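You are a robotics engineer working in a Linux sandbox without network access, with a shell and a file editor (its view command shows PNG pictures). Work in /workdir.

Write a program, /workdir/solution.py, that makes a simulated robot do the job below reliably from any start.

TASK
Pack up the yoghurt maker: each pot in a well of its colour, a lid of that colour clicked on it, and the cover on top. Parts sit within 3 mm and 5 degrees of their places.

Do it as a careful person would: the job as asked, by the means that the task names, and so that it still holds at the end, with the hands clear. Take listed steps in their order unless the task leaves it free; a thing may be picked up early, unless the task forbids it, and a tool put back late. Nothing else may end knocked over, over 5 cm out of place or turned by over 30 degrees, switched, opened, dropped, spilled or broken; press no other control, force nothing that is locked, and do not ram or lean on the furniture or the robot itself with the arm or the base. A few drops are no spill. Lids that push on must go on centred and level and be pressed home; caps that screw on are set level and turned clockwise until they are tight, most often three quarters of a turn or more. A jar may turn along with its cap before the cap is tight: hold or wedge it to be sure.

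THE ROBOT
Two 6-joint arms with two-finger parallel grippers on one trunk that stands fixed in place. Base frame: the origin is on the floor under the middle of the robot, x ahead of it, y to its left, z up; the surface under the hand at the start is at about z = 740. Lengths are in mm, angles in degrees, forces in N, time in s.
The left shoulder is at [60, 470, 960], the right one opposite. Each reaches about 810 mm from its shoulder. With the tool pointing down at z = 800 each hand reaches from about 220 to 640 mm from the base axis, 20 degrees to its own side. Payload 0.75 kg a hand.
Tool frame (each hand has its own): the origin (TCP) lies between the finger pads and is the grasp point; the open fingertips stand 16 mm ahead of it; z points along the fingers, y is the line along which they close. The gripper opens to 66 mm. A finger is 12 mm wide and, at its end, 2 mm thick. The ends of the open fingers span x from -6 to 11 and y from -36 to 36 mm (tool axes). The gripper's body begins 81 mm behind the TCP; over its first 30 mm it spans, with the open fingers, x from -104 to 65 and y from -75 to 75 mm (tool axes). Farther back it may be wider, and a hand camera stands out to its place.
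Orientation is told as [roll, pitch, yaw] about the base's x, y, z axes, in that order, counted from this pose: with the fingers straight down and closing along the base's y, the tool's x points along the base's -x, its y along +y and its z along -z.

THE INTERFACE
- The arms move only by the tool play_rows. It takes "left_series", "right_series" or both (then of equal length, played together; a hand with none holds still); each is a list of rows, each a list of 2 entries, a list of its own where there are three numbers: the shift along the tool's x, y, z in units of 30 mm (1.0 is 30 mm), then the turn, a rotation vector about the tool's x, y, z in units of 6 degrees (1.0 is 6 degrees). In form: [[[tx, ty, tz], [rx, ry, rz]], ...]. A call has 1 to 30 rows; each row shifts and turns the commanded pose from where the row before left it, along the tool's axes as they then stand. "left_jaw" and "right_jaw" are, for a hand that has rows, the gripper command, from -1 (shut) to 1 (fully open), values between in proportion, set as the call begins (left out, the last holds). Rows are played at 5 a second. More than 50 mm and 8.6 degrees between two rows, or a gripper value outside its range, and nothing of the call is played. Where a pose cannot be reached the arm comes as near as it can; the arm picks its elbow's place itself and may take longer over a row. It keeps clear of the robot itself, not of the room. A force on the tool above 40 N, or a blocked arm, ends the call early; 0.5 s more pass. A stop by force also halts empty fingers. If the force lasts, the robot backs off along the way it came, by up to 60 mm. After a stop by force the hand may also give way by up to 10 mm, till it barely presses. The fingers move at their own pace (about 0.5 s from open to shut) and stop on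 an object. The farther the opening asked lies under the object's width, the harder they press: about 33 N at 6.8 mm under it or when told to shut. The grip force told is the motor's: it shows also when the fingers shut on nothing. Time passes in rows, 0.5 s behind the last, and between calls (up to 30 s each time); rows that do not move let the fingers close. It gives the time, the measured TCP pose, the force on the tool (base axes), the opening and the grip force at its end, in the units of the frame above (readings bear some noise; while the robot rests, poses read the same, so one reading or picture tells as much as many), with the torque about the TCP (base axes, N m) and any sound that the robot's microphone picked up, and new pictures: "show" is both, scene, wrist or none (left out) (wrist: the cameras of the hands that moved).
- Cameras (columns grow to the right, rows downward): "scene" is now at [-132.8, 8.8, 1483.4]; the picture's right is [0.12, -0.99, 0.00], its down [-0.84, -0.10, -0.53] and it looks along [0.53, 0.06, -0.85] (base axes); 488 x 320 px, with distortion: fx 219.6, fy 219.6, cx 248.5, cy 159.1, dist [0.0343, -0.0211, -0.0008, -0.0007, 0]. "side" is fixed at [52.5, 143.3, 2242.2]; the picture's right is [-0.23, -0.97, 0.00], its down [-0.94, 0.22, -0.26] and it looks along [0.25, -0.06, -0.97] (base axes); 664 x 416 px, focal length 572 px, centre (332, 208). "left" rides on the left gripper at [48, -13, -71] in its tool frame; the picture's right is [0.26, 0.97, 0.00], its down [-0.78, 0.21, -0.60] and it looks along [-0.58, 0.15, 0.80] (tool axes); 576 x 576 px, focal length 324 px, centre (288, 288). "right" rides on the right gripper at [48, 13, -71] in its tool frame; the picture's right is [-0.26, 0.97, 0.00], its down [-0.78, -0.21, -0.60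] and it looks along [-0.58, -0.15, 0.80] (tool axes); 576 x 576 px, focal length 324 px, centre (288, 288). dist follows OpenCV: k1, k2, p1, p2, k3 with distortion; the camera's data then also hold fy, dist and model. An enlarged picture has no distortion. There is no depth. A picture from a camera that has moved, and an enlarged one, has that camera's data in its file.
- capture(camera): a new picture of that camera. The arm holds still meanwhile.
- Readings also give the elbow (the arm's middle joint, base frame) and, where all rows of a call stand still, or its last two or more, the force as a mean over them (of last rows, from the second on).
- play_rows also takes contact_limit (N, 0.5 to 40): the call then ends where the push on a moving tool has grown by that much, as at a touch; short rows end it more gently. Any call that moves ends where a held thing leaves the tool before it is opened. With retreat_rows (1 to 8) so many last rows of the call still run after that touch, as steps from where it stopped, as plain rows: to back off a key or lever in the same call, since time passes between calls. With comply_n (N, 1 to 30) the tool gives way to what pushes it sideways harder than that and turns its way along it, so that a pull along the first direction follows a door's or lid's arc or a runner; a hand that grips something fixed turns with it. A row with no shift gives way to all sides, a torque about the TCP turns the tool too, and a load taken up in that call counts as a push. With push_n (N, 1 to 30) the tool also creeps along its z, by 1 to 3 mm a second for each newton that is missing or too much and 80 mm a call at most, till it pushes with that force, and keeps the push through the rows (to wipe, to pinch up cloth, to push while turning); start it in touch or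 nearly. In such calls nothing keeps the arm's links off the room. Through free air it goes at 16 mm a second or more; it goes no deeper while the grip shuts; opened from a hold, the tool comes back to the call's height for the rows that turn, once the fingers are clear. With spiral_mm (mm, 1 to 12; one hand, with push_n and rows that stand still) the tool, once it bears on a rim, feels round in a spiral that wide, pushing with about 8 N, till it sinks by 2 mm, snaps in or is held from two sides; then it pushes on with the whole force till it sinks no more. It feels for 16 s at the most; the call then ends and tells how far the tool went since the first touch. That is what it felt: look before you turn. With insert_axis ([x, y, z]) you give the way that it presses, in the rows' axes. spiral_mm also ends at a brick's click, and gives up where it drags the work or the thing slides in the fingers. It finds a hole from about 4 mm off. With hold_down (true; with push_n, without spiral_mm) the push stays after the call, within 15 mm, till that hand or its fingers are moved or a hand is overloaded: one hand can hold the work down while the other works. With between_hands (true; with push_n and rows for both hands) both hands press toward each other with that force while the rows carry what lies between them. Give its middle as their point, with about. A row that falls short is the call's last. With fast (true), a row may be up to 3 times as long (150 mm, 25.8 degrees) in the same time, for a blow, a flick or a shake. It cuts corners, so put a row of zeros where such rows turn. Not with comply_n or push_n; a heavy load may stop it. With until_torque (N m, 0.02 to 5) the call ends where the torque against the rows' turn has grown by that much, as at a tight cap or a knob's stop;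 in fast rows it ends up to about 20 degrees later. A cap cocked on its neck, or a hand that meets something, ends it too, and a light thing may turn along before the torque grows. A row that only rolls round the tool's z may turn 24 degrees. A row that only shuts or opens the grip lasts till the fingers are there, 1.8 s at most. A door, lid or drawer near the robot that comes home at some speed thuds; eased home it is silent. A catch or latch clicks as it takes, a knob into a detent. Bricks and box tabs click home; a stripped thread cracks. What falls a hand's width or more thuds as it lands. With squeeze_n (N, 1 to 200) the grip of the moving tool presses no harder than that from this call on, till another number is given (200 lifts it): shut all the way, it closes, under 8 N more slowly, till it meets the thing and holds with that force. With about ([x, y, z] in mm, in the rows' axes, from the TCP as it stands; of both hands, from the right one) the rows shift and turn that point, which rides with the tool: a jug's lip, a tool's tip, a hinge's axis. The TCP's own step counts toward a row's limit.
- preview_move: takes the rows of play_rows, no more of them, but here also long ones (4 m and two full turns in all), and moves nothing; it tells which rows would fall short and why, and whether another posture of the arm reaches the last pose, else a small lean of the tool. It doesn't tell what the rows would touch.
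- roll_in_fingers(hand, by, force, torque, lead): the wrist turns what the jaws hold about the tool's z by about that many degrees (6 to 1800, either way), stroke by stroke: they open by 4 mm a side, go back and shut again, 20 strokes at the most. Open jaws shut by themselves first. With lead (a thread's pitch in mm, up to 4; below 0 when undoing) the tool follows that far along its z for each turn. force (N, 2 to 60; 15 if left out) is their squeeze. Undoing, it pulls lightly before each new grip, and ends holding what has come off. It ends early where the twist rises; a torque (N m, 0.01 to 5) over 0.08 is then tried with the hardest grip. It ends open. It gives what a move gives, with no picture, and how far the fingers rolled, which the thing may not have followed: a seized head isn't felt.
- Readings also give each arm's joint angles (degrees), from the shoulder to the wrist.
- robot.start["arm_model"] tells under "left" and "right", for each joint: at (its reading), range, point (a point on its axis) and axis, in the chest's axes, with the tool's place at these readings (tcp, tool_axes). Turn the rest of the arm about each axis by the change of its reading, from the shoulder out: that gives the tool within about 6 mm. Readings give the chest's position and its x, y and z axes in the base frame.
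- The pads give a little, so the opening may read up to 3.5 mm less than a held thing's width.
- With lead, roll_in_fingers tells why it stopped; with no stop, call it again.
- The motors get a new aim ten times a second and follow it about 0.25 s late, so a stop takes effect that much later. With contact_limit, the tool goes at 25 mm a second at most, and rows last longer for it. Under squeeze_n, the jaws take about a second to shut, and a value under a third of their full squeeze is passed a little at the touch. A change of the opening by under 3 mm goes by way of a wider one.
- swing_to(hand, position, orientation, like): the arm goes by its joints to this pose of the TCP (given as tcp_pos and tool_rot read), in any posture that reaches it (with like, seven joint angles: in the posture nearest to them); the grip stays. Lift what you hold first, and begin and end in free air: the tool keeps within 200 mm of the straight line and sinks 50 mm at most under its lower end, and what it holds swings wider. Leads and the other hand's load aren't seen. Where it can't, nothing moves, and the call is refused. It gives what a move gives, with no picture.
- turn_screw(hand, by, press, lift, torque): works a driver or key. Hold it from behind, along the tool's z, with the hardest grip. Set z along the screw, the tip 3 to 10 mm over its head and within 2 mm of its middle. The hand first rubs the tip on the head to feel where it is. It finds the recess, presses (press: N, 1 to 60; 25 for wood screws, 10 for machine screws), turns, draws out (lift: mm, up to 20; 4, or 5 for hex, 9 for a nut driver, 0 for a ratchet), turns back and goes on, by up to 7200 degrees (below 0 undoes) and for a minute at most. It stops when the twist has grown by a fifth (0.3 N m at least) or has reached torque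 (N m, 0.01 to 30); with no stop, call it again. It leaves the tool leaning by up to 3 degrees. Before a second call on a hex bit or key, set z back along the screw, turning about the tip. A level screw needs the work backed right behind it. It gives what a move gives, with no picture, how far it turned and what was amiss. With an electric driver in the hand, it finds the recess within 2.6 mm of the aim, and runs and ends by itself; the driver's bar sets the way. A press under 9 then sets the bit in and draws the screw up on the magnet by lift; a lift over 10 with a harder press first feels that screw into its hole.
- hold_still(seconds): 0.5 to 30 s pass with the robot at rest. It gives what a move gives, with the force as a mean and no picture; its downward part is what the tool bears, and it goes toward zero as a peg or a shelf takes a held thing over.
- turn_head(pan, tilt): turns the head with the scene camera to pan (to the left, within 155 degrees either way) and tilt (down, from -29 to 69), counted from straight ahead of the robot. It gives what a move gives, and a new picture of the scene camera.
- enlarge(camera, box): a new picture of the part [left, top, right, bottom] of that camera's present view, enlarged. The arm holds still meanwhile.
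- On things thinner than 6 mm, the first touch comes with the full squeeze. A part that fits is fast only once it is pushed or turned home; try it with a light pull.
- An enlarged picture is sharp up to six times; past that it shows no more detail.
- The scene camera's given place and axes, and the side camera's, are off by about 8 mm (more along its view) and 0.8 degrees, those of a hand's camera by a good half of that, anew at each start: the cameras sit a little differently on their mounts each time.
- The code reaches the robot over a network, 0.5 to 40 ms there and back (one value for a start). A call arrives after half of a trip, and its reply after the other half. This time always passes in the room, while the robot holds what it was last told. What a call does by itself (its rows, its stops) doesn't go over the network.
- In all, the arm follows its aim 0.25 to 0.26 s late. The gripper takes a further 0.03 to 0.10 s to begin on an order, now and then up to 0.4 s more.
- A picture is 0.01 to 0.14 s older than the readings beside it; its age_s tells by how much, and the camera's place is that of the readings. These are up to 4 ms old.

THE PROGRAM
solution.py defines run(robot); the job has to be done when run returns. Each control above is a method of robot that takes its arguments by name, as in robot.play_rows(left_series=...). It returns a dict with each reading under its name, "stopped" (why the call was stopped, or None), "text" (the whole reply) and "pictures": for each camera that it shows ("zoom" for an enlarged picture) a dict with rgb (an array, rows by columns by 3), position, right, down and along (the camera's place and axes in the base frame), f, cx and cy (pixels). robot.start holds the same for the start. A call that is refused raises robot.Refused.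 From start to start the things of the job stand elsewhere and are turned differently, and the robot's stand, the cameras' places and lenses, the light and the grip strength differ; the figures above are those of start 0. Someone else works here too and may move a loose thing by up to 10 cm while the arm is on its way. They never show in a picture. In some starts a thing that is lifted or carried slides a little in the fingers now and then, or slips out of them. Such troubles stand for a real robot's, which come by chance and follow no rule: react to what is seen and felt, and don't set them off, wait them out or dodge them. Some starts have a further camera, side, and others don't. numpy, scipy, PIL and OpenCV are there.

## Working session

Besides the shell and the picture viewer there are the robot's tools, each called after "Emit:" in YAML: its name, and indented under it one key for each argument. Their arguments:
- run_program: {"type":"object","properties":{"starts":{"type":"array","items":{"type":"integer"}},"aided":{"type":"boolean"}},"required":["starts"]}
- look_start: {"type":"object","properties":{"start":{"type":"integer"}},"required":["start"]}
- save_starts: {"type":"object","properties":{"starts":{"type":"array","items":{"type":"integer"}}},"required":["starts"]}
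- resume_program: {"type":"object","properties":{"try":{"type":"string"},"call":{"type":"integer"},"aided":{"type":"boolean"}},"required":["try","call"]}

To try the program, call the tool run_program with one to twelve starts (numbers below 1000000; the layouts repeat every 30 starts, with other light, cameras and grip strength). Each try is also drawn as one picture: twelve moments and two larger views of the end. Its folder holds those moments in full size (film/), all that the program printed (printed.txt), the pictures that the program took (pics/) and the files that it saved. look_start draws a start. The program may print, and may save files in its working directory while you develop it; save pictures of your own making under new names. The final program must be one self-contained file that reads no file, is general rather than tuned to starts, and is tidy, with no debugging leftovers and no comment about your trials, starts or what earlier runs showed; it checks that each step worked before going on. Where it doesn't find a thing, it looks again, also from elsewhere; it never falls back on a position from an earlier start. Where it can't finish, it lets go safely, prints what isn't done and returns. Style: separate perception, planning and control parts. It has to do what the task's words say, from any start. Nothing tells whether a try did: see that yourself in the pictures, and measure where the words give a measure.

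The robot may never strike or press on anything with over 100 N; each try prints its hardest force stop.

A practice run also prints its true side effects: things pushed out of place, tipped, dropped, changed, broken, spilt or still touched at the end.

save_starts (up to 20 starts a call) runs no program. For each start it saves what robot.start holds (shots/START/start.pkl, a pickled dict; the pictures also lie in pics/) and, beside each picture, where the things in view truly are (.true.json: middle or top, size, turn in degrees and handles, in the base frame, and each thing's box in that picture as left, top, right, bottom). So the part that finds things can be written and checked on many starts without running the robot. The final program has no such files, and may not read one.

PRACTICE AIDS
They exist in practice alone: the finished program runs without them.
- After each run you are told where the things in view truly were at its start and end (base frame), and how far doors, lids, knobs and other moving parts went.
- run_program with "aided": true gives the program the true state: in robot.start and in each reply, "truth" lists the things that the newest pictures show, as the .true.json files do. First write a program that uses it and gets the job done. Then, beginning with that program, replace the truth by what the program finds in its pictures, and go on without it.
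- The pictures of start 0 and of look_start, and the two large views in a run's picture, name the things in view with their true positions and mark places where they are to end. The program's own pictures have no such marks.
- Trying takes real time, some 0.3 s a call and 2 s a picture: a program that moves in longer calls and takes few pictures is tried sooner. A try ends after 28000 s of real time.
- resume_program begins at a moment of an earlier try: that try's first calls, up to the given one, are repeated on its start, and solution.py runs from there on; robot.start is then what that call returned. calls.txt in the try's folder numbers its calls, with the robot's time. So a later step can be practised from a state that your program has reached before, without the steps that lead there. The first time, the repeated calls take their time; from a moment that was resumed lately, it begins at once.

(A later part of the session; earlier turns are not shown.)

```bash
        """The move to a spot from which the thing can be taken on to a goal, at the cost of both."""
        onward = self.transfer(thing, spot, goal, seating).cost + RELAY_COST
        first = self.transfer(thing, thing.pose, spot, False) if onward < IMPOSSIBLE else NO_MOVE
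        return first._replace(cost=first.cost + onward, spot=spot)

    def packing(self, thing, well):
        """The next move that brings a thing to its seat: straight there, by a relay, or turning it up by halves."""
        seat = self.world.seat(thing.kind, well)
        best = self.transfer(thing, thing.pose, seat, True)._replace(well=well)
        for tried, spot in enumerate(self.spots(thing, seat)):
            if best.cost < RELAY_COST + (2 if tried < 3 else 10):
                return best
            best = cheapest([best, self.relay(thing, spot, seat, True)])
        if best.cost >= IMPOSSIBLE and tilt_of(thing.pose) > 45 and thing.kind != "cover":
            best = cheapest(self.relay(thing, resting(thing.kind, rot(2, yaw) @ rot(1, 90), spot[:3, 3]), spot, False)
                            for spot in islice(self.spots(thing, seat), 3) for yaw in range(0, 360, 45))
        return best

    def spots(self, thing, seat):
        """Free, flat places between a thing and its seat, well in from the table's edges; the best first."""
        world, radius = self.world, norm(edge_points(thing.kind)[:, :2]).max()
        places = grid(np.arange(260, world.base.pose[0, 3] + 101, 10), np.arange(*WORK_AREA[:, 1], 10), [TABLE_Z])
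        places = places[beyond(world.table, places) < 20 - radius]
        ground = world.ground(places[:, None] + spokes(12) * 42)
        places[:, 2] = ground[:, 0]
        room = distance_to(world.solids(thing), places + 5 * UP) - radius
        cost = (4 * np.exp(-np.maximum(room, 0) / 20) + 4 * np.exp(beyond(world.table, places) / 50)
                + IMPOSSIBLE * ((np.ptp(ground, axis=1) > 0) | (room < 18)))
        for end, seating in ((thing.middle, False), (seat[:3, 3], True)):
            leans = np.array([np.maximum(least_lean(arm, places), least_lean(arm, end)) for arm in self.arms])
            cost += norm(places - end) / 500 + lean_cost(np.minimum(leans, 75), seating).min(0) * (1.0 if seating else 2.0)
        for _ in range(12):
            if len(cost) and cost.min() < IMPOSSIBLE:
                place = places[cost.argmin()]
                cost = cost + IMPOSSIBLE * (norm(places - place) < 45)
                yield frame(rot(2, heading_of(thing.pose[:3, 0])), place)

    def next_move(self):
        """Deals first with what lies astray on the base, then fills the wells that are hardest to reach."""
        world, kind = self.world, self.world.stage()
        loose = [thing for thing in world.things if thing.kind == kind and not (thing.packed or thing.lost)]
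        wells = sorted(world.open_wells(kind), key=lambda well: -min(
            norm(world.seat(kind, well)[:3, 3] - arm.kinematics.shoulder) for arm in self.arms))
        strays = [thing for thing in loose if world.on_base(thing)]
        for things in (strays, loose):
            for well in wells:
                room = apply(world.seat(kind, well), edge_points(kind))
                move = cheapest(self.packing(thing, well) for thing in things
                                if (well is None or thing.colour == WELL_COLOURS[well])
                                and all(distance_to(other.solids, room).min() > 0 for other in strays if other is not thing))
                if move.cost < IMPOSSIBLE:
                    return move
        return NO_MOVE

    def setting_down(self, arm, goal):
        """The goal, turned about its axis as best suits the grip that the arm has; None if no turn does."""
        goals = goal @ turns(arm, arm.load.kind, goal)
        cost = self.strain(arm, arm.load, goals, arm.grip, RELEASE_GAP[arm.load.kind])
        return goals[cost.argmin()] if cost.min() < IMPOSSIBLE else None

    def lookout(self, arm, tool):
        """A pose back from this one, with much the same turn, from which the camera sees between the fingers."""
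        leans, backs = grid(np.arange(-45, 46, 7.5), [0, 65, 110, 170]).T
        shares = np.array([0, 0.3, 0.6, 1])[:, None]
        tools = tool @ frame(rot(1, shares * leans)) @ frame(position=-(shares * backs)[..., None] * UP)
        points = apply(tools, hand_points(OPEN_GAP))
        room = np.minimum(clearance(self.world.solids(), points, SAFE_Z), points[..., 2] - TABLE_Z).min(-1)
        cost = (joint_strain(arm, tools[-1]) + self.overhang_cost(points[-1]) + (leans / 20) ** 2 + abs(backs - 65) / 20
                + 3 * (1 + tools[-1, :, 2, 2]) + IMPOSSIBLE * (room.min(0) < np.minimum(room[0], 8) - 1))
        return tools[-1, cost.argmin()] if cost.min() < IMPOSSIBLE else tool

    def viewpoint(self, arm, target, distance, pitch, turn):
        """A tool pose from which the hand's camera sees the target, leaning out or standing back as need be."""
        for extra in range(0, 70, 10):
            rotation = rot(2, arm.kinematics.bearing(target)) @ rot(1, -pitch - extra) @ FINGERS_DOWN @ rot(2, turn)
            sights = np.arange(distance, distance + 300, 20)[:, None] * unit(np.array([0, -0.15, 1]))
            tools = frame(rotation, target - apply(arm.mount, sights) @ rotation.T)
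            points = apply(tools, hand_points(OPEN_GAP))
            good = ((joint_strain(arm, tools) < IMPOSSIBLE) & (points[..., 2].min(1) > SAFE_Z)
                    & (self.world.overhang(points).max(1) < MOST_OVERHANG - 30))
            if good.any():
                return tools[good][0]
        return None

    def lane(self, arm, start, end, radius):
        """The way across the table for a load's middle: round things rather than over them, away from the edges."""
        world = self.world
        nodes = np.vstack([start[:2], end[:2], grid(*(np.arange(low, high, 12) for low, high in WORK_AREA.T))])
        span, outside = norm(nodes - arm.kinematics.shoulder[:2]), beyond(world.table, nodes)
        cost = (1 + (world.relief(nodes, radius + 18, arm.load) - TABLE_Z) / 12 + 8 * np.exp(np.minimum(outside, 60) / 30)
                + 50 * ((span > max(*span[:2], 560) + 5) | (span < min(*span[:2], 330) - 5)))
        a, b = KDTree(nodes).query_pairs(28, output_type="ndarray").T
        graph = csr_matrix(((norm(nodes[a] - nodes[b]) + 0.1) * (cost[a] + cost[b]), (a, b)), (len(nodes),) * 2)
        onward, way = dijkstra(graph, directed=False, indices=1, return_predecessors=True)[1], [0]
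        while way[-1] != 1:
            way.append(onward[way[-1]])
        run = np.r_[0, np.cumsum(norm(np.diff(nodes[way], axis=0)) + 1e-3)]
        places = resampled(nodes[way], run, np.linspace(0, run[-1], 16 + int(run[-1] / 8)))
        chord = np.linspace(start, end, len(places))
        bulge = np.pad(places - chord[:, :2], ((10, 10), (0, 0)), "reflect", reflect_type="odd")
        return chord + np.insert(gaussian_filter1d(bulge, 2.0, axis=0)[10:-10], 2, 0, axis=1)

    def carriage(self, arm, tool):
        """The way of a loaded hand to a tool pose, no higher than the things below call for."""
        kind, load = arm.load.kind, inverse(arm.grip)
        body, anchor = apply(load, edge_points(kind)), apply(load, SHAPES[kind].height / 2 * UP)
        places = self.lane(arm, apply(arm.tool, anchor), apply(tool, anchor), norm(edge_points(kind)[:, :2]).max())
        across = swept(arm.kinematics, arm.tool, tool, anchor, places)
        points = apply(across, np.vstack([body, hand_points(arm.gap)]))
        relief = self.world.relief(points, 9, arm.load)
        needed = places[:, 2] + (relief + np.where(relief > TABLE_Z + 30, 18, 14) - points[..., 2]).max(1)
        needed[[0, -1]] = np.maximum(needed, places[:, 2])[[0, -1]]
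        run = np.r_[0, np.cumsum(norm(np.diff(places[:, :2], axis=0)) + 1)]
        heights = (needed - 1.2 * abs(run[:, None] - run)).max(1)
        return legs_by(arm.kinematics, arm.tool, shifted(across, (heights - places[:, 2])[:, None] * UP), tool)


EOF
cat > /tmp/e.py <<'EOF'
exec(open('tools/ed.py').read())
sub('e_control','''    return np.stack([np.interp(stations, done, joint) for joint in np.transpose(path)], axis=-1)
''','''    return resampled(path, done, np.cumsum(pace) / pace.sum() * done[-1])
''')
sub('e_control','''    stations = np.cumsum(pace) / pace.sum() * done[-1]
''','')
sub('e_control','''        self.mount = inverse(self.tool) @ told_pose(robot.start["pictures"][side])
        self.load = self.grip = None
''','''        self.mount = self.told_mount = inverse(self.tool) @ told_pose(robot.start["pictures"][side])
        self.load, self.grip, self.load_seen = None, None, False
''')
sub('e_control','''    def holds(self, thing):
        return -5.5 < self.gap - WIDTH[thing.kind] < 2.5
''','''    def holds(self, thing):
        """Whether the fingers have closed across a thing's full width, or round a pot's neck."""
        return -(9 if thing.kind == "pot" else 5.5) < self.gap - WIDTH[thing.kind] < 2.5
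''')
sub('e_control','''            self._read(self.robot.play_rows(**{self.side + "_series": rows}, **options))
''','''            try:
                self._read(self.robot.play_rows(**{self.side + "_series": rows}, **options))
            except self.robot.Refused as refusal:
                raise Setback(f"the {self.side} arm refused a move: {refusal}") from refusal
''')
sub('e_control','''    def travel(self, tool):
        self.learn(self.follow(route(self, tool), CARRYING if self.load else FAST))
''','''    def travel(self, legs):
        self.learn(self.follow(legs, CARRYING if self.load else FAST))
''')
sub('e_control','''        for goal in np.vstack([paced(self.kinematics, leg, speed) for leg in legs]) - self.offsets:
''','''        legs = [leg for leg in legs if np.ptp(leg, axis=0).max() > 0.1] or legs[-1:]
        for goal in np.vstack([paced(self.kinematics, leg, speed) for leg in legs]) - self.offsets:
''')
EOF
python /tmp/e.py
cat > src/f_watch.py <<'EOF'
# ======================================================================================
# Control: the looks that keep the map and the calibration right
# ======================================================================================

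HAND_DOUBT, SCENE_DOUBT = 0.004, 0.005  # mm per mm of distance
HEAD_POSES = ((0, 50), (8, 55), (-8, 45))
# Views of the hand's camera: its distance, the hand's pitch and the hand's turn.
CALIBRATION_VIEWS = ((330, 0, 0), (260, -10, 65), (380, 25, 10), (250, -25, 0), (260, -10, -65), (230, 5, 0))
CLOSE_VIEWS = ((250, -20, 0), (250, -10, 60), (250, -10, -60))


class Watcher:
    """Takes the cameras to where they are needed and feeds their pictures to the map."""

    def __init__(self, robot, world, planner, arms):
        self.robot, self.world, self.planner, self.arms = robot, world, planner, arms
        self.scene_mount = None

    def park(self, but=None):
        for arm in self.arms:
            if arm is not but and norm(arm.tool[:3, 3] - parked(arm.kinematics)[:3, 3]) > 60:
                arm.travel(flight(arm, parked(arm.kinematics)))

    def nearest_first(self, point):
        return sorted(self.arms, key=lambda arm: norm(arm.kinematics.shoulder - point))

    def scene_pictures(self, pan, tilt):
        """Enlarged pictures that together cover the work area."""
        self.park()
        whole = self.robot.turn_head(pan=pan, tilt=tilt)["pictures"]["scene"]
        lens = Lens(whole, told_pose(whole))
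        pixels = np.clip(lens.pixels(grid(*WORK_AREA.T, [TABLE_Z, TABLE_Z + 90])), 0, lens.size)
        tile = np.round(lens.size / 2.9)
        low = np.minimum(pixels.min(0), lens.size - tile)
        high = np.maximum(pixels.max(0) - tile, low)
        counts = np.ceil((high - low) / (tile - 8)).astype(int) + 1
        boxes = (np.r_[corner, corner + tile].astype(int) for corner in grid(*map(np.linspace, low, high, counts)))
        return [self.robot.enlarge(camera="scene", box=box.tolist())["pictures"]["zoom"] for box in boxes]

    def begin(self):
        """Finds the base, calibrates the arms and cameras on it, and maps the table."""
        world = self.world
        for head in HEAD_POSES:
            pictures = self.scene_pictures(*head)
            told = told_pose(pictures[0])
            sighting = find_base(overhead(pictures, told))
            if sighting.support > 0.4:
                break
        else:
            raise Setback("the base is nowhere to be seen")
        world.base = Thing("base", None, shifted(sighting.pose, (TABLE_Z - sighting.pose[2, 3]) * UP), 1.5)
        self.calibrate()
        self.scene_mount = calibrate_scene(told, Fix(Lens(pictures[0], told), sighting), world.base.pose)
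        view = overhead(pictures, told @ self.scene_mount)
        world.boards = find_boards(view)
        Mapper(world, view, SCENE_DOUBT).update()
        world.mark_out_table()

    def calibrate(self):
        """Shows the base to both hands' cameras from several sides, and solves for what their readings lack."""
        base, first_guess = self.world.base, self.world.base.pose
        fingers, shots = {}, {}
        for arm in self.nearest_first(base.middle):
            self.park(but=arm)
            fingers[arm], shots[arm] = [], []
            for distance, pitch, turn in CALIBRATION_VIEWS:
                tool = self.planner.viewpoint(arm, top_of("base", base.pose), distance, pitch, turn)
                if tool is None:
                    continue
                arm.travel(flight(arm, tool))
                view = arm.view()
                sighting = fit(view, "fingers", DARK, align(view, "fingers", DARK, arm.tool, 12), [0.5] * 3 + [6] * 3, 5)
                if sighting.support > 0.7:
                    fingers[arm].append(Fix(view, sighting))
                view, sighting = self.sight_base(arm, view)
                if sighting.support > 0.6 and sighting.shown > 0.3:
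                    shots[arm].append((arm.reading, Fix(view, sighting)))
                    base.pose, solved = calibrate_arms(fingers, shots, first_guess)
                    for each, (offsets, mount) in solved.items():
                        each.offsets, each.mount = offsets, mount
            LOG(arm.side, "cal", len(shots[arm]), len(fingers[arm]), *(a.offsets for a in self.arms), base.pose[:3, 3])
            if len(shots[arm]) < 3:
                raise Setback(f"the {arm.side} camera does not see the base well")

    def sight_base(self, arm, view):
        """Fits the empty base freely, in an enlarged picture if it shows small."""
        hidden, spread = hider(arm.solids), [4, 4, 4, 20, 20, 20]
        sighting = fit(view, "base", None, align(view, "base", None, self.world.base.pose, 50, hidden), spread, 10, hidden)
        pixels = view.pixels(apply(sighting.pose, edge_points("base")))
        side = np.ptp(pixels, axis=0).max()
        if side < 300 and sighting.support > 0.4:
            corner = np.clip(pixels.mean(0) - side / 2, 0, view.size - side)
            view = arm.enlarged_view(np.r_[corner, corner + side])
            sighting = fit(view, "base", None, sighting.pose, spread, 3, hidden)
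        return view, sighting

    def look(self, arm, *wanted):
        """Updates the map, and the grip on what the hand holds, from the hand's camera; gives the things seen."""
        view, load = arm.view(), arm.load
        if load:
            sighting = sight_load(view, load, arm.tool, arm.grip)
            arm.load_seen = arm.holds(load) and sighting.merit > 0.35
            LOG("  in hand", pose_to_twist(arm.grip @ inverse(arm.tool) @ sighting.pose), sighting[2:], arm.gap)
            if arm.load_seen:
                arm.grip = inverse(sighting.pose) @ arm.tool
            load.pose = arm.tool @ inverse(arm.grip)
        _all = self.world.others(); _was = [t.pose for t in _all]; _t0 = _time.process_time()  # LOG
        seen = Mapper(self.world, view, HAND_DOUBT, arm.solids).update(*wanted)
        LOG("  look %.1fs" % (_time.process_time() - _t0), len(seen), *["LOST " + str(t) for t in _all if t.lost], *["UNSEEN " + str(t) for t in wanted if t not in seen], *[f"{t} {(top_of(t.kind, t.pose) - top_of(t.kind, b)).round(1)}" + " tilt %.0f" % tilt_of(t.pose) * (tilt_of(t.pose) > 3) for t, b in zip(_all, _was) if t in seen and (t in wanted or norm(t.pose[:3, 3] - b[:3, 3]) > 10)])
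        return seen

    def look_at(self, point, distance, pitch, turn, *wanted):
        """Looks at a point with the nearest hand that can."""
        for arm in self.nearest_first(point):
            tool = self.planner.viewpoint(arm, point, distance, pitch, turn)
            if tool is not None:
                self.park(but=arm)
                arm.travel(flight(arm, tool))
                return self.look(arm, *wanted)
        return []

    def survey(self):
        """Updates the map from the scene camera; gives the places where a missing thing's colour shows."""
        world, pictures = self.world, self.scene_pictures(*HEAD_POSES[0])
        view = overhead(pictures, told_pose(pictures[0]) @ self.scene_mount)
        if world.base.lost:
            sighting = find_base(view)
            if sighting.support > 0.3:
                world.place(world.base, sighting.pose, 8)
        mapper = Mapper(world, view, SCENE_DOUBT)
        mapper.update()
        LOG("  survey", [str(t) for t in world.things if t.lost], world.lacking)
        patches = [patch for colour in {colour for kind, colour in STOCK if world.missing(kind, colour)}
                   for patch in mapper.patches(colour)]
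        return [view.at_height(pixel, TABLE_Z + 30) for pixel, _ in sorted(patches, key=lambda patch: -patch[1])[:3]]

    def search(self):
        """Seeks what is missing: where it was, where the scene camera hints, and then place by place."""
        world = self.world
        for place in [thing.middle for thing in world.others() if thing.lost]:
            self.search_at(place, CLOSE_VIEWS[:2])
        if world.lacking:
            for place in self.survey():
                self.search_at(place, CLOSE_VIEWS)
        self.search_at(world.base.middle, CLOSE_VIEWS)
        for place in world.base.middle + grid([-110, 150], np.arange(-3, 4) * 200, [0]):
            if beyond(world.table, place) < 50:
                self.search_at(place, CLOSE_VIEWS[:1])

    def search_at(self, place, views):
        for view in views:
            if self.world.lacking:
                self.look_at(place, *view)

    def inspect(self):
        """Makes sure that every lid still sits on its pot."""
        world = self.world
        unseen = {world.packed("lid", well): well for well in range(len(WELLS))}
        for view in CLOSE_VIEWS:
            if unseen:
                for lid in self.look_at(top_of("base", world.base.pose), *view, *unseen):
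                    if lid in unseen:
                        lid.packed = world.sits(lid, unseen.pop(lid))


EOF
cat > src/g_handle.py <<'EOF'
# ======================================================================================
# Control: taking parts and setting them down
# ======================================================================================

CLICK_FORCES = (14, 26)
SEATING_TRIES = 3
# The cover's way in: its lean toward one corner, that corner's distance inside the rim's, and its height.
COVER_STEPS = ((2.2, 4, 13), (2.2, 4, 3), (2.2, -4, 3), (1, -4, 3), (0, -3, 2), (0, 0, -1))


class Handler:
    """The skills of the hands. Each checks its outcome and raises Setback if that is wrong."""

    def __init__(self, world, planner, watcher):
        self.world, self.planner, self.watcher = world, planner, watcher

    def take(self, arm, thing, grip):
        """Picks a thing up, unless a closer look calls for another plan; tells whether it did."""
        gap, rise = GRASP_GAP[thing.kind], CLEAR_OF[thing.kind]
        self.watcher.park(but=arm)
        arm.travel(flight(arm, self.planner.lookout(arm, withdrawn(thing.pose @ grip, rise))))
        for close in (False, True):
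            planned = thing.pose
            if thing not in self.watcher.look(arm, thing) and (thing.lost or not close):
                thing.lose()
                raise Setback(f"the {thing} is not where it was")
            grip = regripped(thing, planned, grip)
            tool = thing.pose @ grip
            if (norm(thing.pose[:3, 3] - planned[:3, 3]) > 30 or angle_between(thing.pose[:3, 2], planned[:3, 2]) > 15
                    or self.planner.strain(arm, thing, thing.pose, grip[None], gap)[0] >= IMPOSSIBLE):
                return False
            if not close:
                arm.set_jaw(gap)
                arm.glide(withdrawn(tool, rise), CARRYING)
        arm.settle(withdrawn(tool, rise), 4)
        arm.glide(tool)
        arm.settle(tool, 4)
        arm.set_jaw(0)
        LOG("  gap", arm.gap, arm.miss(tool), thing.pose[:3, 3], tilt_of(thing.pose))
        if not arm.holds(thing):
            raise Setback(f"the fingers missed the {thing}")
        arm.load, arm.grip, thing.held = thing, inverse(squared(thing.kind, inverse(arm.tool) @ thing.pose)), True
        return True

    def approach(self, arm, goal, heights, seating=True):
        """Carries the load to above its place and lowers it by stages, looking in between.

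        goal() tells where the load belongs by the latest look; that pose is given back.
        """
        load, turned = arm.load, self.planner.setting_down(arm, goal())
        if turned is None:
            raise Setback(f"there is no way to set the {load} down there")
        arm.travel(self.planner.carriage(arm, shifted(turned @ arm.grip, heights[0] * UP)))
        for height in heights[1:]:
            self.watcher.look(arm, *[self.world.base] * seating)
            turned = nearest_turn(load.kind, goal(), load.pose)
            tool = shifted(turned @ arm.grip, height * UP)
            if seating and not arm.load_seen:
                raise Setback(f"the {load} is not where the hand took it")
            if seating and (self.world.base.lost or norm(arm.miss(tool)[:2]) > 35):
                raise Setback("the base is not where it was")
            arm.glide(tool)
        _n = CALLS()  # LOG
        arm.settle(tool)
        LOG("  settled", CALLS() - _n, arm.miss(tool))
        return turned

    def let_go(self, arm):
        """Opens the fingers, draws back and looks at what was left."""
        thing, above = arm.load, withdrawn(arm.tool, CLEAR_OF[arm.load.kind])
        self.world.place(thing, arm.tool @ inverse(arm.grip), 3)
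        arm.set_jaw(RELEASE_GAP[thing.kind])
        arm.load, thing.held = None, False
        arm.glide(above)
        arm.set_jaw(OPEN_GAP)
        arm.glide(self.planner.lookout(arm, above), CARRYING)
        self.watcher.look(arm, thing)

    def put_down(self, arm, spot):
        goal = self.approach(arm, lambda: spot, (22, 8), seating=False)
        arm.glide(goal @ arm.grip, CREEPING, free=False)
        arm.press(4)
        self.let_go(arm)

    def set_aside(self, arm):
        """Puts the load on a free spot; failing that, lowers it where it is."""
        load = arm.load
        load.pose = arm.tool @ inverse(arm.grip)
        for rotation in (np.eye(3), load.pose[:3, :3] @ rot(2, -heading_of(load.pose[:3, 0]))):
            for spot in self.planner.spots(load, load.pose):
                goal = resting(load.kind, rotation @ spot[:3, :3], spot[:3, 3])
                if self.planner.setting_down(arm, goal) is not None:
                    return self.put_down(arm, goal)
        drop = (load.points[:, 2] - self.world.relief(load.points, 0, load)).min()
        arm.glide(shifted(arm.tool, -drop * UP), free=False)
        return self.let_go(arm)

    def pack(self, arm, well):
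        """Seats the load in the base, trying again where it catches."""
        thing = arm.load
        seat = {"pot": self.seat_pot, "lid": self.seat_lid, "cover": self.seat_cover}[thing.kind]
        if not any(seat(arm, well) for _ in range(SEATING_TRIES)):
            raise Setback(f"the {thing} does not go into its place")
        thing.packed = True
        self.let_go(arm)
        thing.packed = self.world.sits(thing, well)
        LOG("  left", pose_to_twist(inverse(self.world.seat(thing.kind, well)) @ thing.pose), thing.packed)
        if not thing.packed:
            raise Setback(f"the {thing} does not sit in its place")

    def seat_pot(self, arm, well):
        depth = RING_Z - WELL_FLOOR_Z
        tool = self.approach(arm, lambda: self.world.seat("pot", well), (depth + 34, depth + 14, depth + 5)) @ arm.grip
        arm.glide(shifted(tool, (depth - 10) * UP), CREEPING, free=False)
        LOG("  enter", arm.miss(tool))
        if arm.miss(tool)[2] > depth - 5:
            arm.press(4)
        if arm.miss(tool)[2] > depth - 5:
            return False
        arm.glide(shifted(tool, -UP), 6, free=False)
        if arm.miss(tool)[2] > 3:
            arm.press(6)
        LOG("  floor", arm.miss(tool))
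        return arm.miss(tool)[2] < 6

    def seat_lid(self, arm, well):
        tool = self.approach(arm, lambda: self.world.mouth(well), (40, 22, 14)) @ arm.grip
        arm.heard_snap = False
        arm.glide(shifted(tool, 2 * UP), CREEPING, free=False)
        LOG("  enter", arm.miss(tool))
        for force in CLICK_FORCES:
            if arm.miss(tool)[2] > 7:
                arm.press(4)
            if arm.miss(tool)[2] > 7:
                return False
            arm.press(force)
            LOG("  pressed", force, arm.miss(tool), arm.heard_snap)
            if arm.heard_snap:
                return True
        return arm.miss(tool)[2] < 2

    def seat_cover(self, arm, _):
        """Dips one corner inside the rim, slides it into the rim's corner, and lets the cover down level."""
        goal = self.approach(arm, lambda: self.world.seat("cover"), (70, 40, 20))
        corner = COVER_SIZE * [0.5, 0.5, 0]
        for lean, inside, height in COVER_STEPS:
            pose = swung(goal @ frame(position=[-inside, -inside, height]), rot(0, -lean) @ rot(1, lean), corner)
            arm.glide(pose @ arm.grip, CREEPING, free=height > 10)
            if height > 10:
                arm.settle(pose @ arm.grip, 3)
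        arm.press(6)
        LOG("  cover", pose_to_twist(inverse(goal) @ arm.tool @ inverse(arm.grip)))
        return arm.miss(goal @ arm.grip)[2] < 2.5

    def take_stock(self, arm):
        """After a setback: notes a load that is gone, and takes an empty hand out of the way."""
        load = arm.load
        if load and arm.gap > 4:
            return
        if load:
            place = (arm.tool @ inverse(arm.grip))[:3, 3]
            load.pose = frame(position=[*place[:2], self.world.relief(place, 0, load)])
            load.lose()
            arm.load = None
        if arm.gap < 4:
            arm.travel(flight(arm, shifted(arm.tool, 30 * UP)))
        arm.set_jaw(OPEN_GAP)
        if arm.tool[2, 3] < SAFE_Z:
            arm.glide(withdrawn(arm.tool, 45))


EOF
cat > src/h_job.py <<'EOF'
# ======================================================================================
# The job
# ======================================================================================

MOST_STEPS, MOST_SETBACKS_IN_A_ROW = 70, 8


class Job:
    """Pots first, then lids, then the cover; after a setback it takes stock and goes on."""

    def __init__(self, robot):
        self.arms = [Arm(robot, side) for side in ("left", "right")]
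        self.world = World()
        self.planner = Planner(self.world, self.arms)
        self.watcher = Watcher(robot, self.world, self.planner, self.arms)
        self.handler = Handler(self.world, self.planner, self.watcher)
        self.upset = False
        self.not_found = 0

    def tidy(self):
        """Leaves both hands empty and free to move."""
        for arm in self.arms:
            if self.upset:
                self.handler.take_stock(arm)
            if arm.load:
                self.handler.set_aside(arm)
        self.upset = False

    def step(self):
        """Does the next thing toward the goal."""
        world, watcher = self.world, self.watcher
        self.tidy()
        if watcher.scene_mount is None:
            watcher.begin()
            LOG(len(world.things), "things")
        if world.lacking > self.not_found:
            watcher.search()
        self.not_found = world.lacking
        if world.stage() == "cover":
            watcher.inspect()
        move = self.planner.next_move()
        if move.cost >= IMPOSSIBLE:
            self.not_found = 0
            for thing in world.things:
                if thing.kind == world.stage() and not thing.packed:
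                    thing.lose()
            raise Setback(f"no {world.stage()} is in sight and in reach")
        LOG("MOVE", move.arm.side, str(move.thing), move.well, move.spot is not None and (move.spot[:3, 3], tilt_of(move.spot)), move.cost, np.degrees(np.arctan2(-move.grip[2, 0], -move.grip[2, 2])))
        if self.handler.take(move.arm, move.thing, move.grip):
            if move.spot is None:
                self.handler.pack(move.arm, move.well)
            else:
                self.handler.put_down(move.arm, move.spot)

    def attempt(self, action):
        """Tells whether an action went through."""
        try:
            action()
            return True
        except Setback as setback:
            print(f"Setback: {setback}.")
            LOG("SETBACK", setback)
            self.upset = True
            return False

    def progress(self):
        return sum(thing.packed for thing in self.world.things)

    def work(self):
        setbacks = best = 0
        for _ in range(MOST_STEPS):
            setbacks += not self.attempt(self.step)
            if self.progress() > best:
                setbacks, best = 0, self.progress()
            if setbacks >= MOST_SETBACKS_IN_A_ROW or not self.undone():
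                break
        for action in (self.tidy, self.watcher.park):
            any(self.attempt(action) for _ in range(3))
        LOG("END", self.undone())

    def undone(self):
        """What is still to do, in words."""
        if self.world.base is None:
            return ["everything, as the base was not found"]
        return [kind if well is None else f"{COLOURS[WELL_COLOURS[well]]} {kind}"
                for kind in SEAT_Z for well in self.world.open_wells(kind)]


EOF
cat > full.py <<'EOF'
def run(robot):
    global MOST_SETBACKS_IN_A_ROW
    MOST_SETBACKS_IN_A_ROW = 4
    j=make_job(robot)
    try: j.work()
    except Exception: LOG(_tb.format_exc()); print('CRASH')
EOF
python build.py full.py; cat tools/t3.py
```

```text
exec(open('tools/load.py').read())
KIND={'yoghurt pot':'pot','pot lid':'lid','clear cover':'cover'}
class A: pass
rng=np.random.default_rng(0)
for i in map(int,sys.argv[1:]) if sys.argv[1:] else range(30):
    s=pickle.load(open(f'shots/{i}/start.pkl','rb')); T=truth(i); b=[x for x in T if 'base' in x['name']][0]; t0=time.time()
    w=World(); w.base=Thing('base',None,frame(rot(2,b['yaw']),[*b['centre'][:2],740]),1); arms=[]
    for h in('left','right'): a=A(); a.side=h; a.kinematics=Kinematics(s,h); a.offsets=rng.normal(size=6)*JOINT_SPREAD; arms.append(a)
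    for t in T:
        if t['name'] in KIND: k=KIND[t['name']]; w.things.append(Thing(k,sum(x.kind==k for x in w.things)%3,frame(rot(2,t['yaw']),np.array(t['centre'])-t['size'][2]/2*UP),1))
        if 'board' in t['name']: w.boards.append((frame(rot(2,t['yaw']),[*t['centre'][:2],740]),Box.standing(np.array(t['size']))))
    w.mark_out_table(); P=Planner(w,arms); out=[]; done=set()
    for t in w.things:
        if t.kind!='cover' and distance_to(w.base.solids,t.pose[:3,3])<150 and P.hemmed_in(t):
            m=P.relay(t,w.seat(t.kind,1)); out.append(f'hem-{t.kind}{m.cost:.0f}')
            if m.arm: t.pose=m.goal
    for kind in('pot','lid','cover'):
        todo=sorted(range(6),key=lambda k:-min(norm(w.seat(kind,k)[:2,3]-a.kinematics.shoulder[:2]) for a in arms)) if kind!='cover' else[None]
        while todo and len(out)<40:
            for well in todo:
                seat=w.seat(kind,well); m=min((P.packing(t,seat) for t in w.things if t.kind==kind and t not in done and(well is None or t.colour==WELL_COLOURS[well])),key=lambda m:m.cost)
                if m.cost<IMPOSSIBLE: break
                out.append('skip')
            else:
                out.append('FAIL')
                for t in w.things:
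                    if t.kind==kind and t not in done:
                        print('   left over',t.pose[:3,3],[int(norm(t.pose[:2,3]-a.kinematics.shoulder[:2])) for a in arms],[[(p,round(c)) for p,c in zip(PITCHES.tolist(),P.strain(a,t.pose@grips(a,kind,t.pose),t,66).min(1)) if c<999] for a in arms],seat[:2,3],[[(p,round(c)) for p,c in zip(PITCHES.tolist(),P.strain(a,seat@grips(a,kind,seat),t,RELEASE_GAP[kind]).min(1)) if c<999] for a in arms])
                break
            pitch=np.degrees(np.arcsin(m.grip[2,0])) ; assert P.lookout(m.arm,m.thing.pose@m.grip) is not None; m.thing.pose=m.goal
            if m.goal is seat: todo.remove(well); done.add(m.thing)
            out.append(f"{m.arm.side[0].upper() if m.goal is seat else m.arm.side[0]}{-pitch:.0f}:{m.cost:.0f}")
    print(i,len(out),' '.join(out),'%.0fs'%(time.time()-t0))
```

```bash
cd /workdir && ls && wc -l src/*.py
```

```text
L
build.py
env.sh
exp1.py
exp10.py
exp2.py
exp3.py
exp4.py
exp5.py
exp6.py
exp7.py
exp8.py
exp9.py
full.py
pics
runs
shots
solution.py
src
src_v1
start0
tools
views
  166 src/a_geometry.py
  218 src/b_shapes.py
  262 src/c_percep.py
  415 src/c_world.py
  298 src/d_plan.py
  180 src/e_control.py
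  165 src/f_watch.py
  171 src/g_handle.py
   88 src/h_job.py
   41 src/z_dev.py
 2004 total
```

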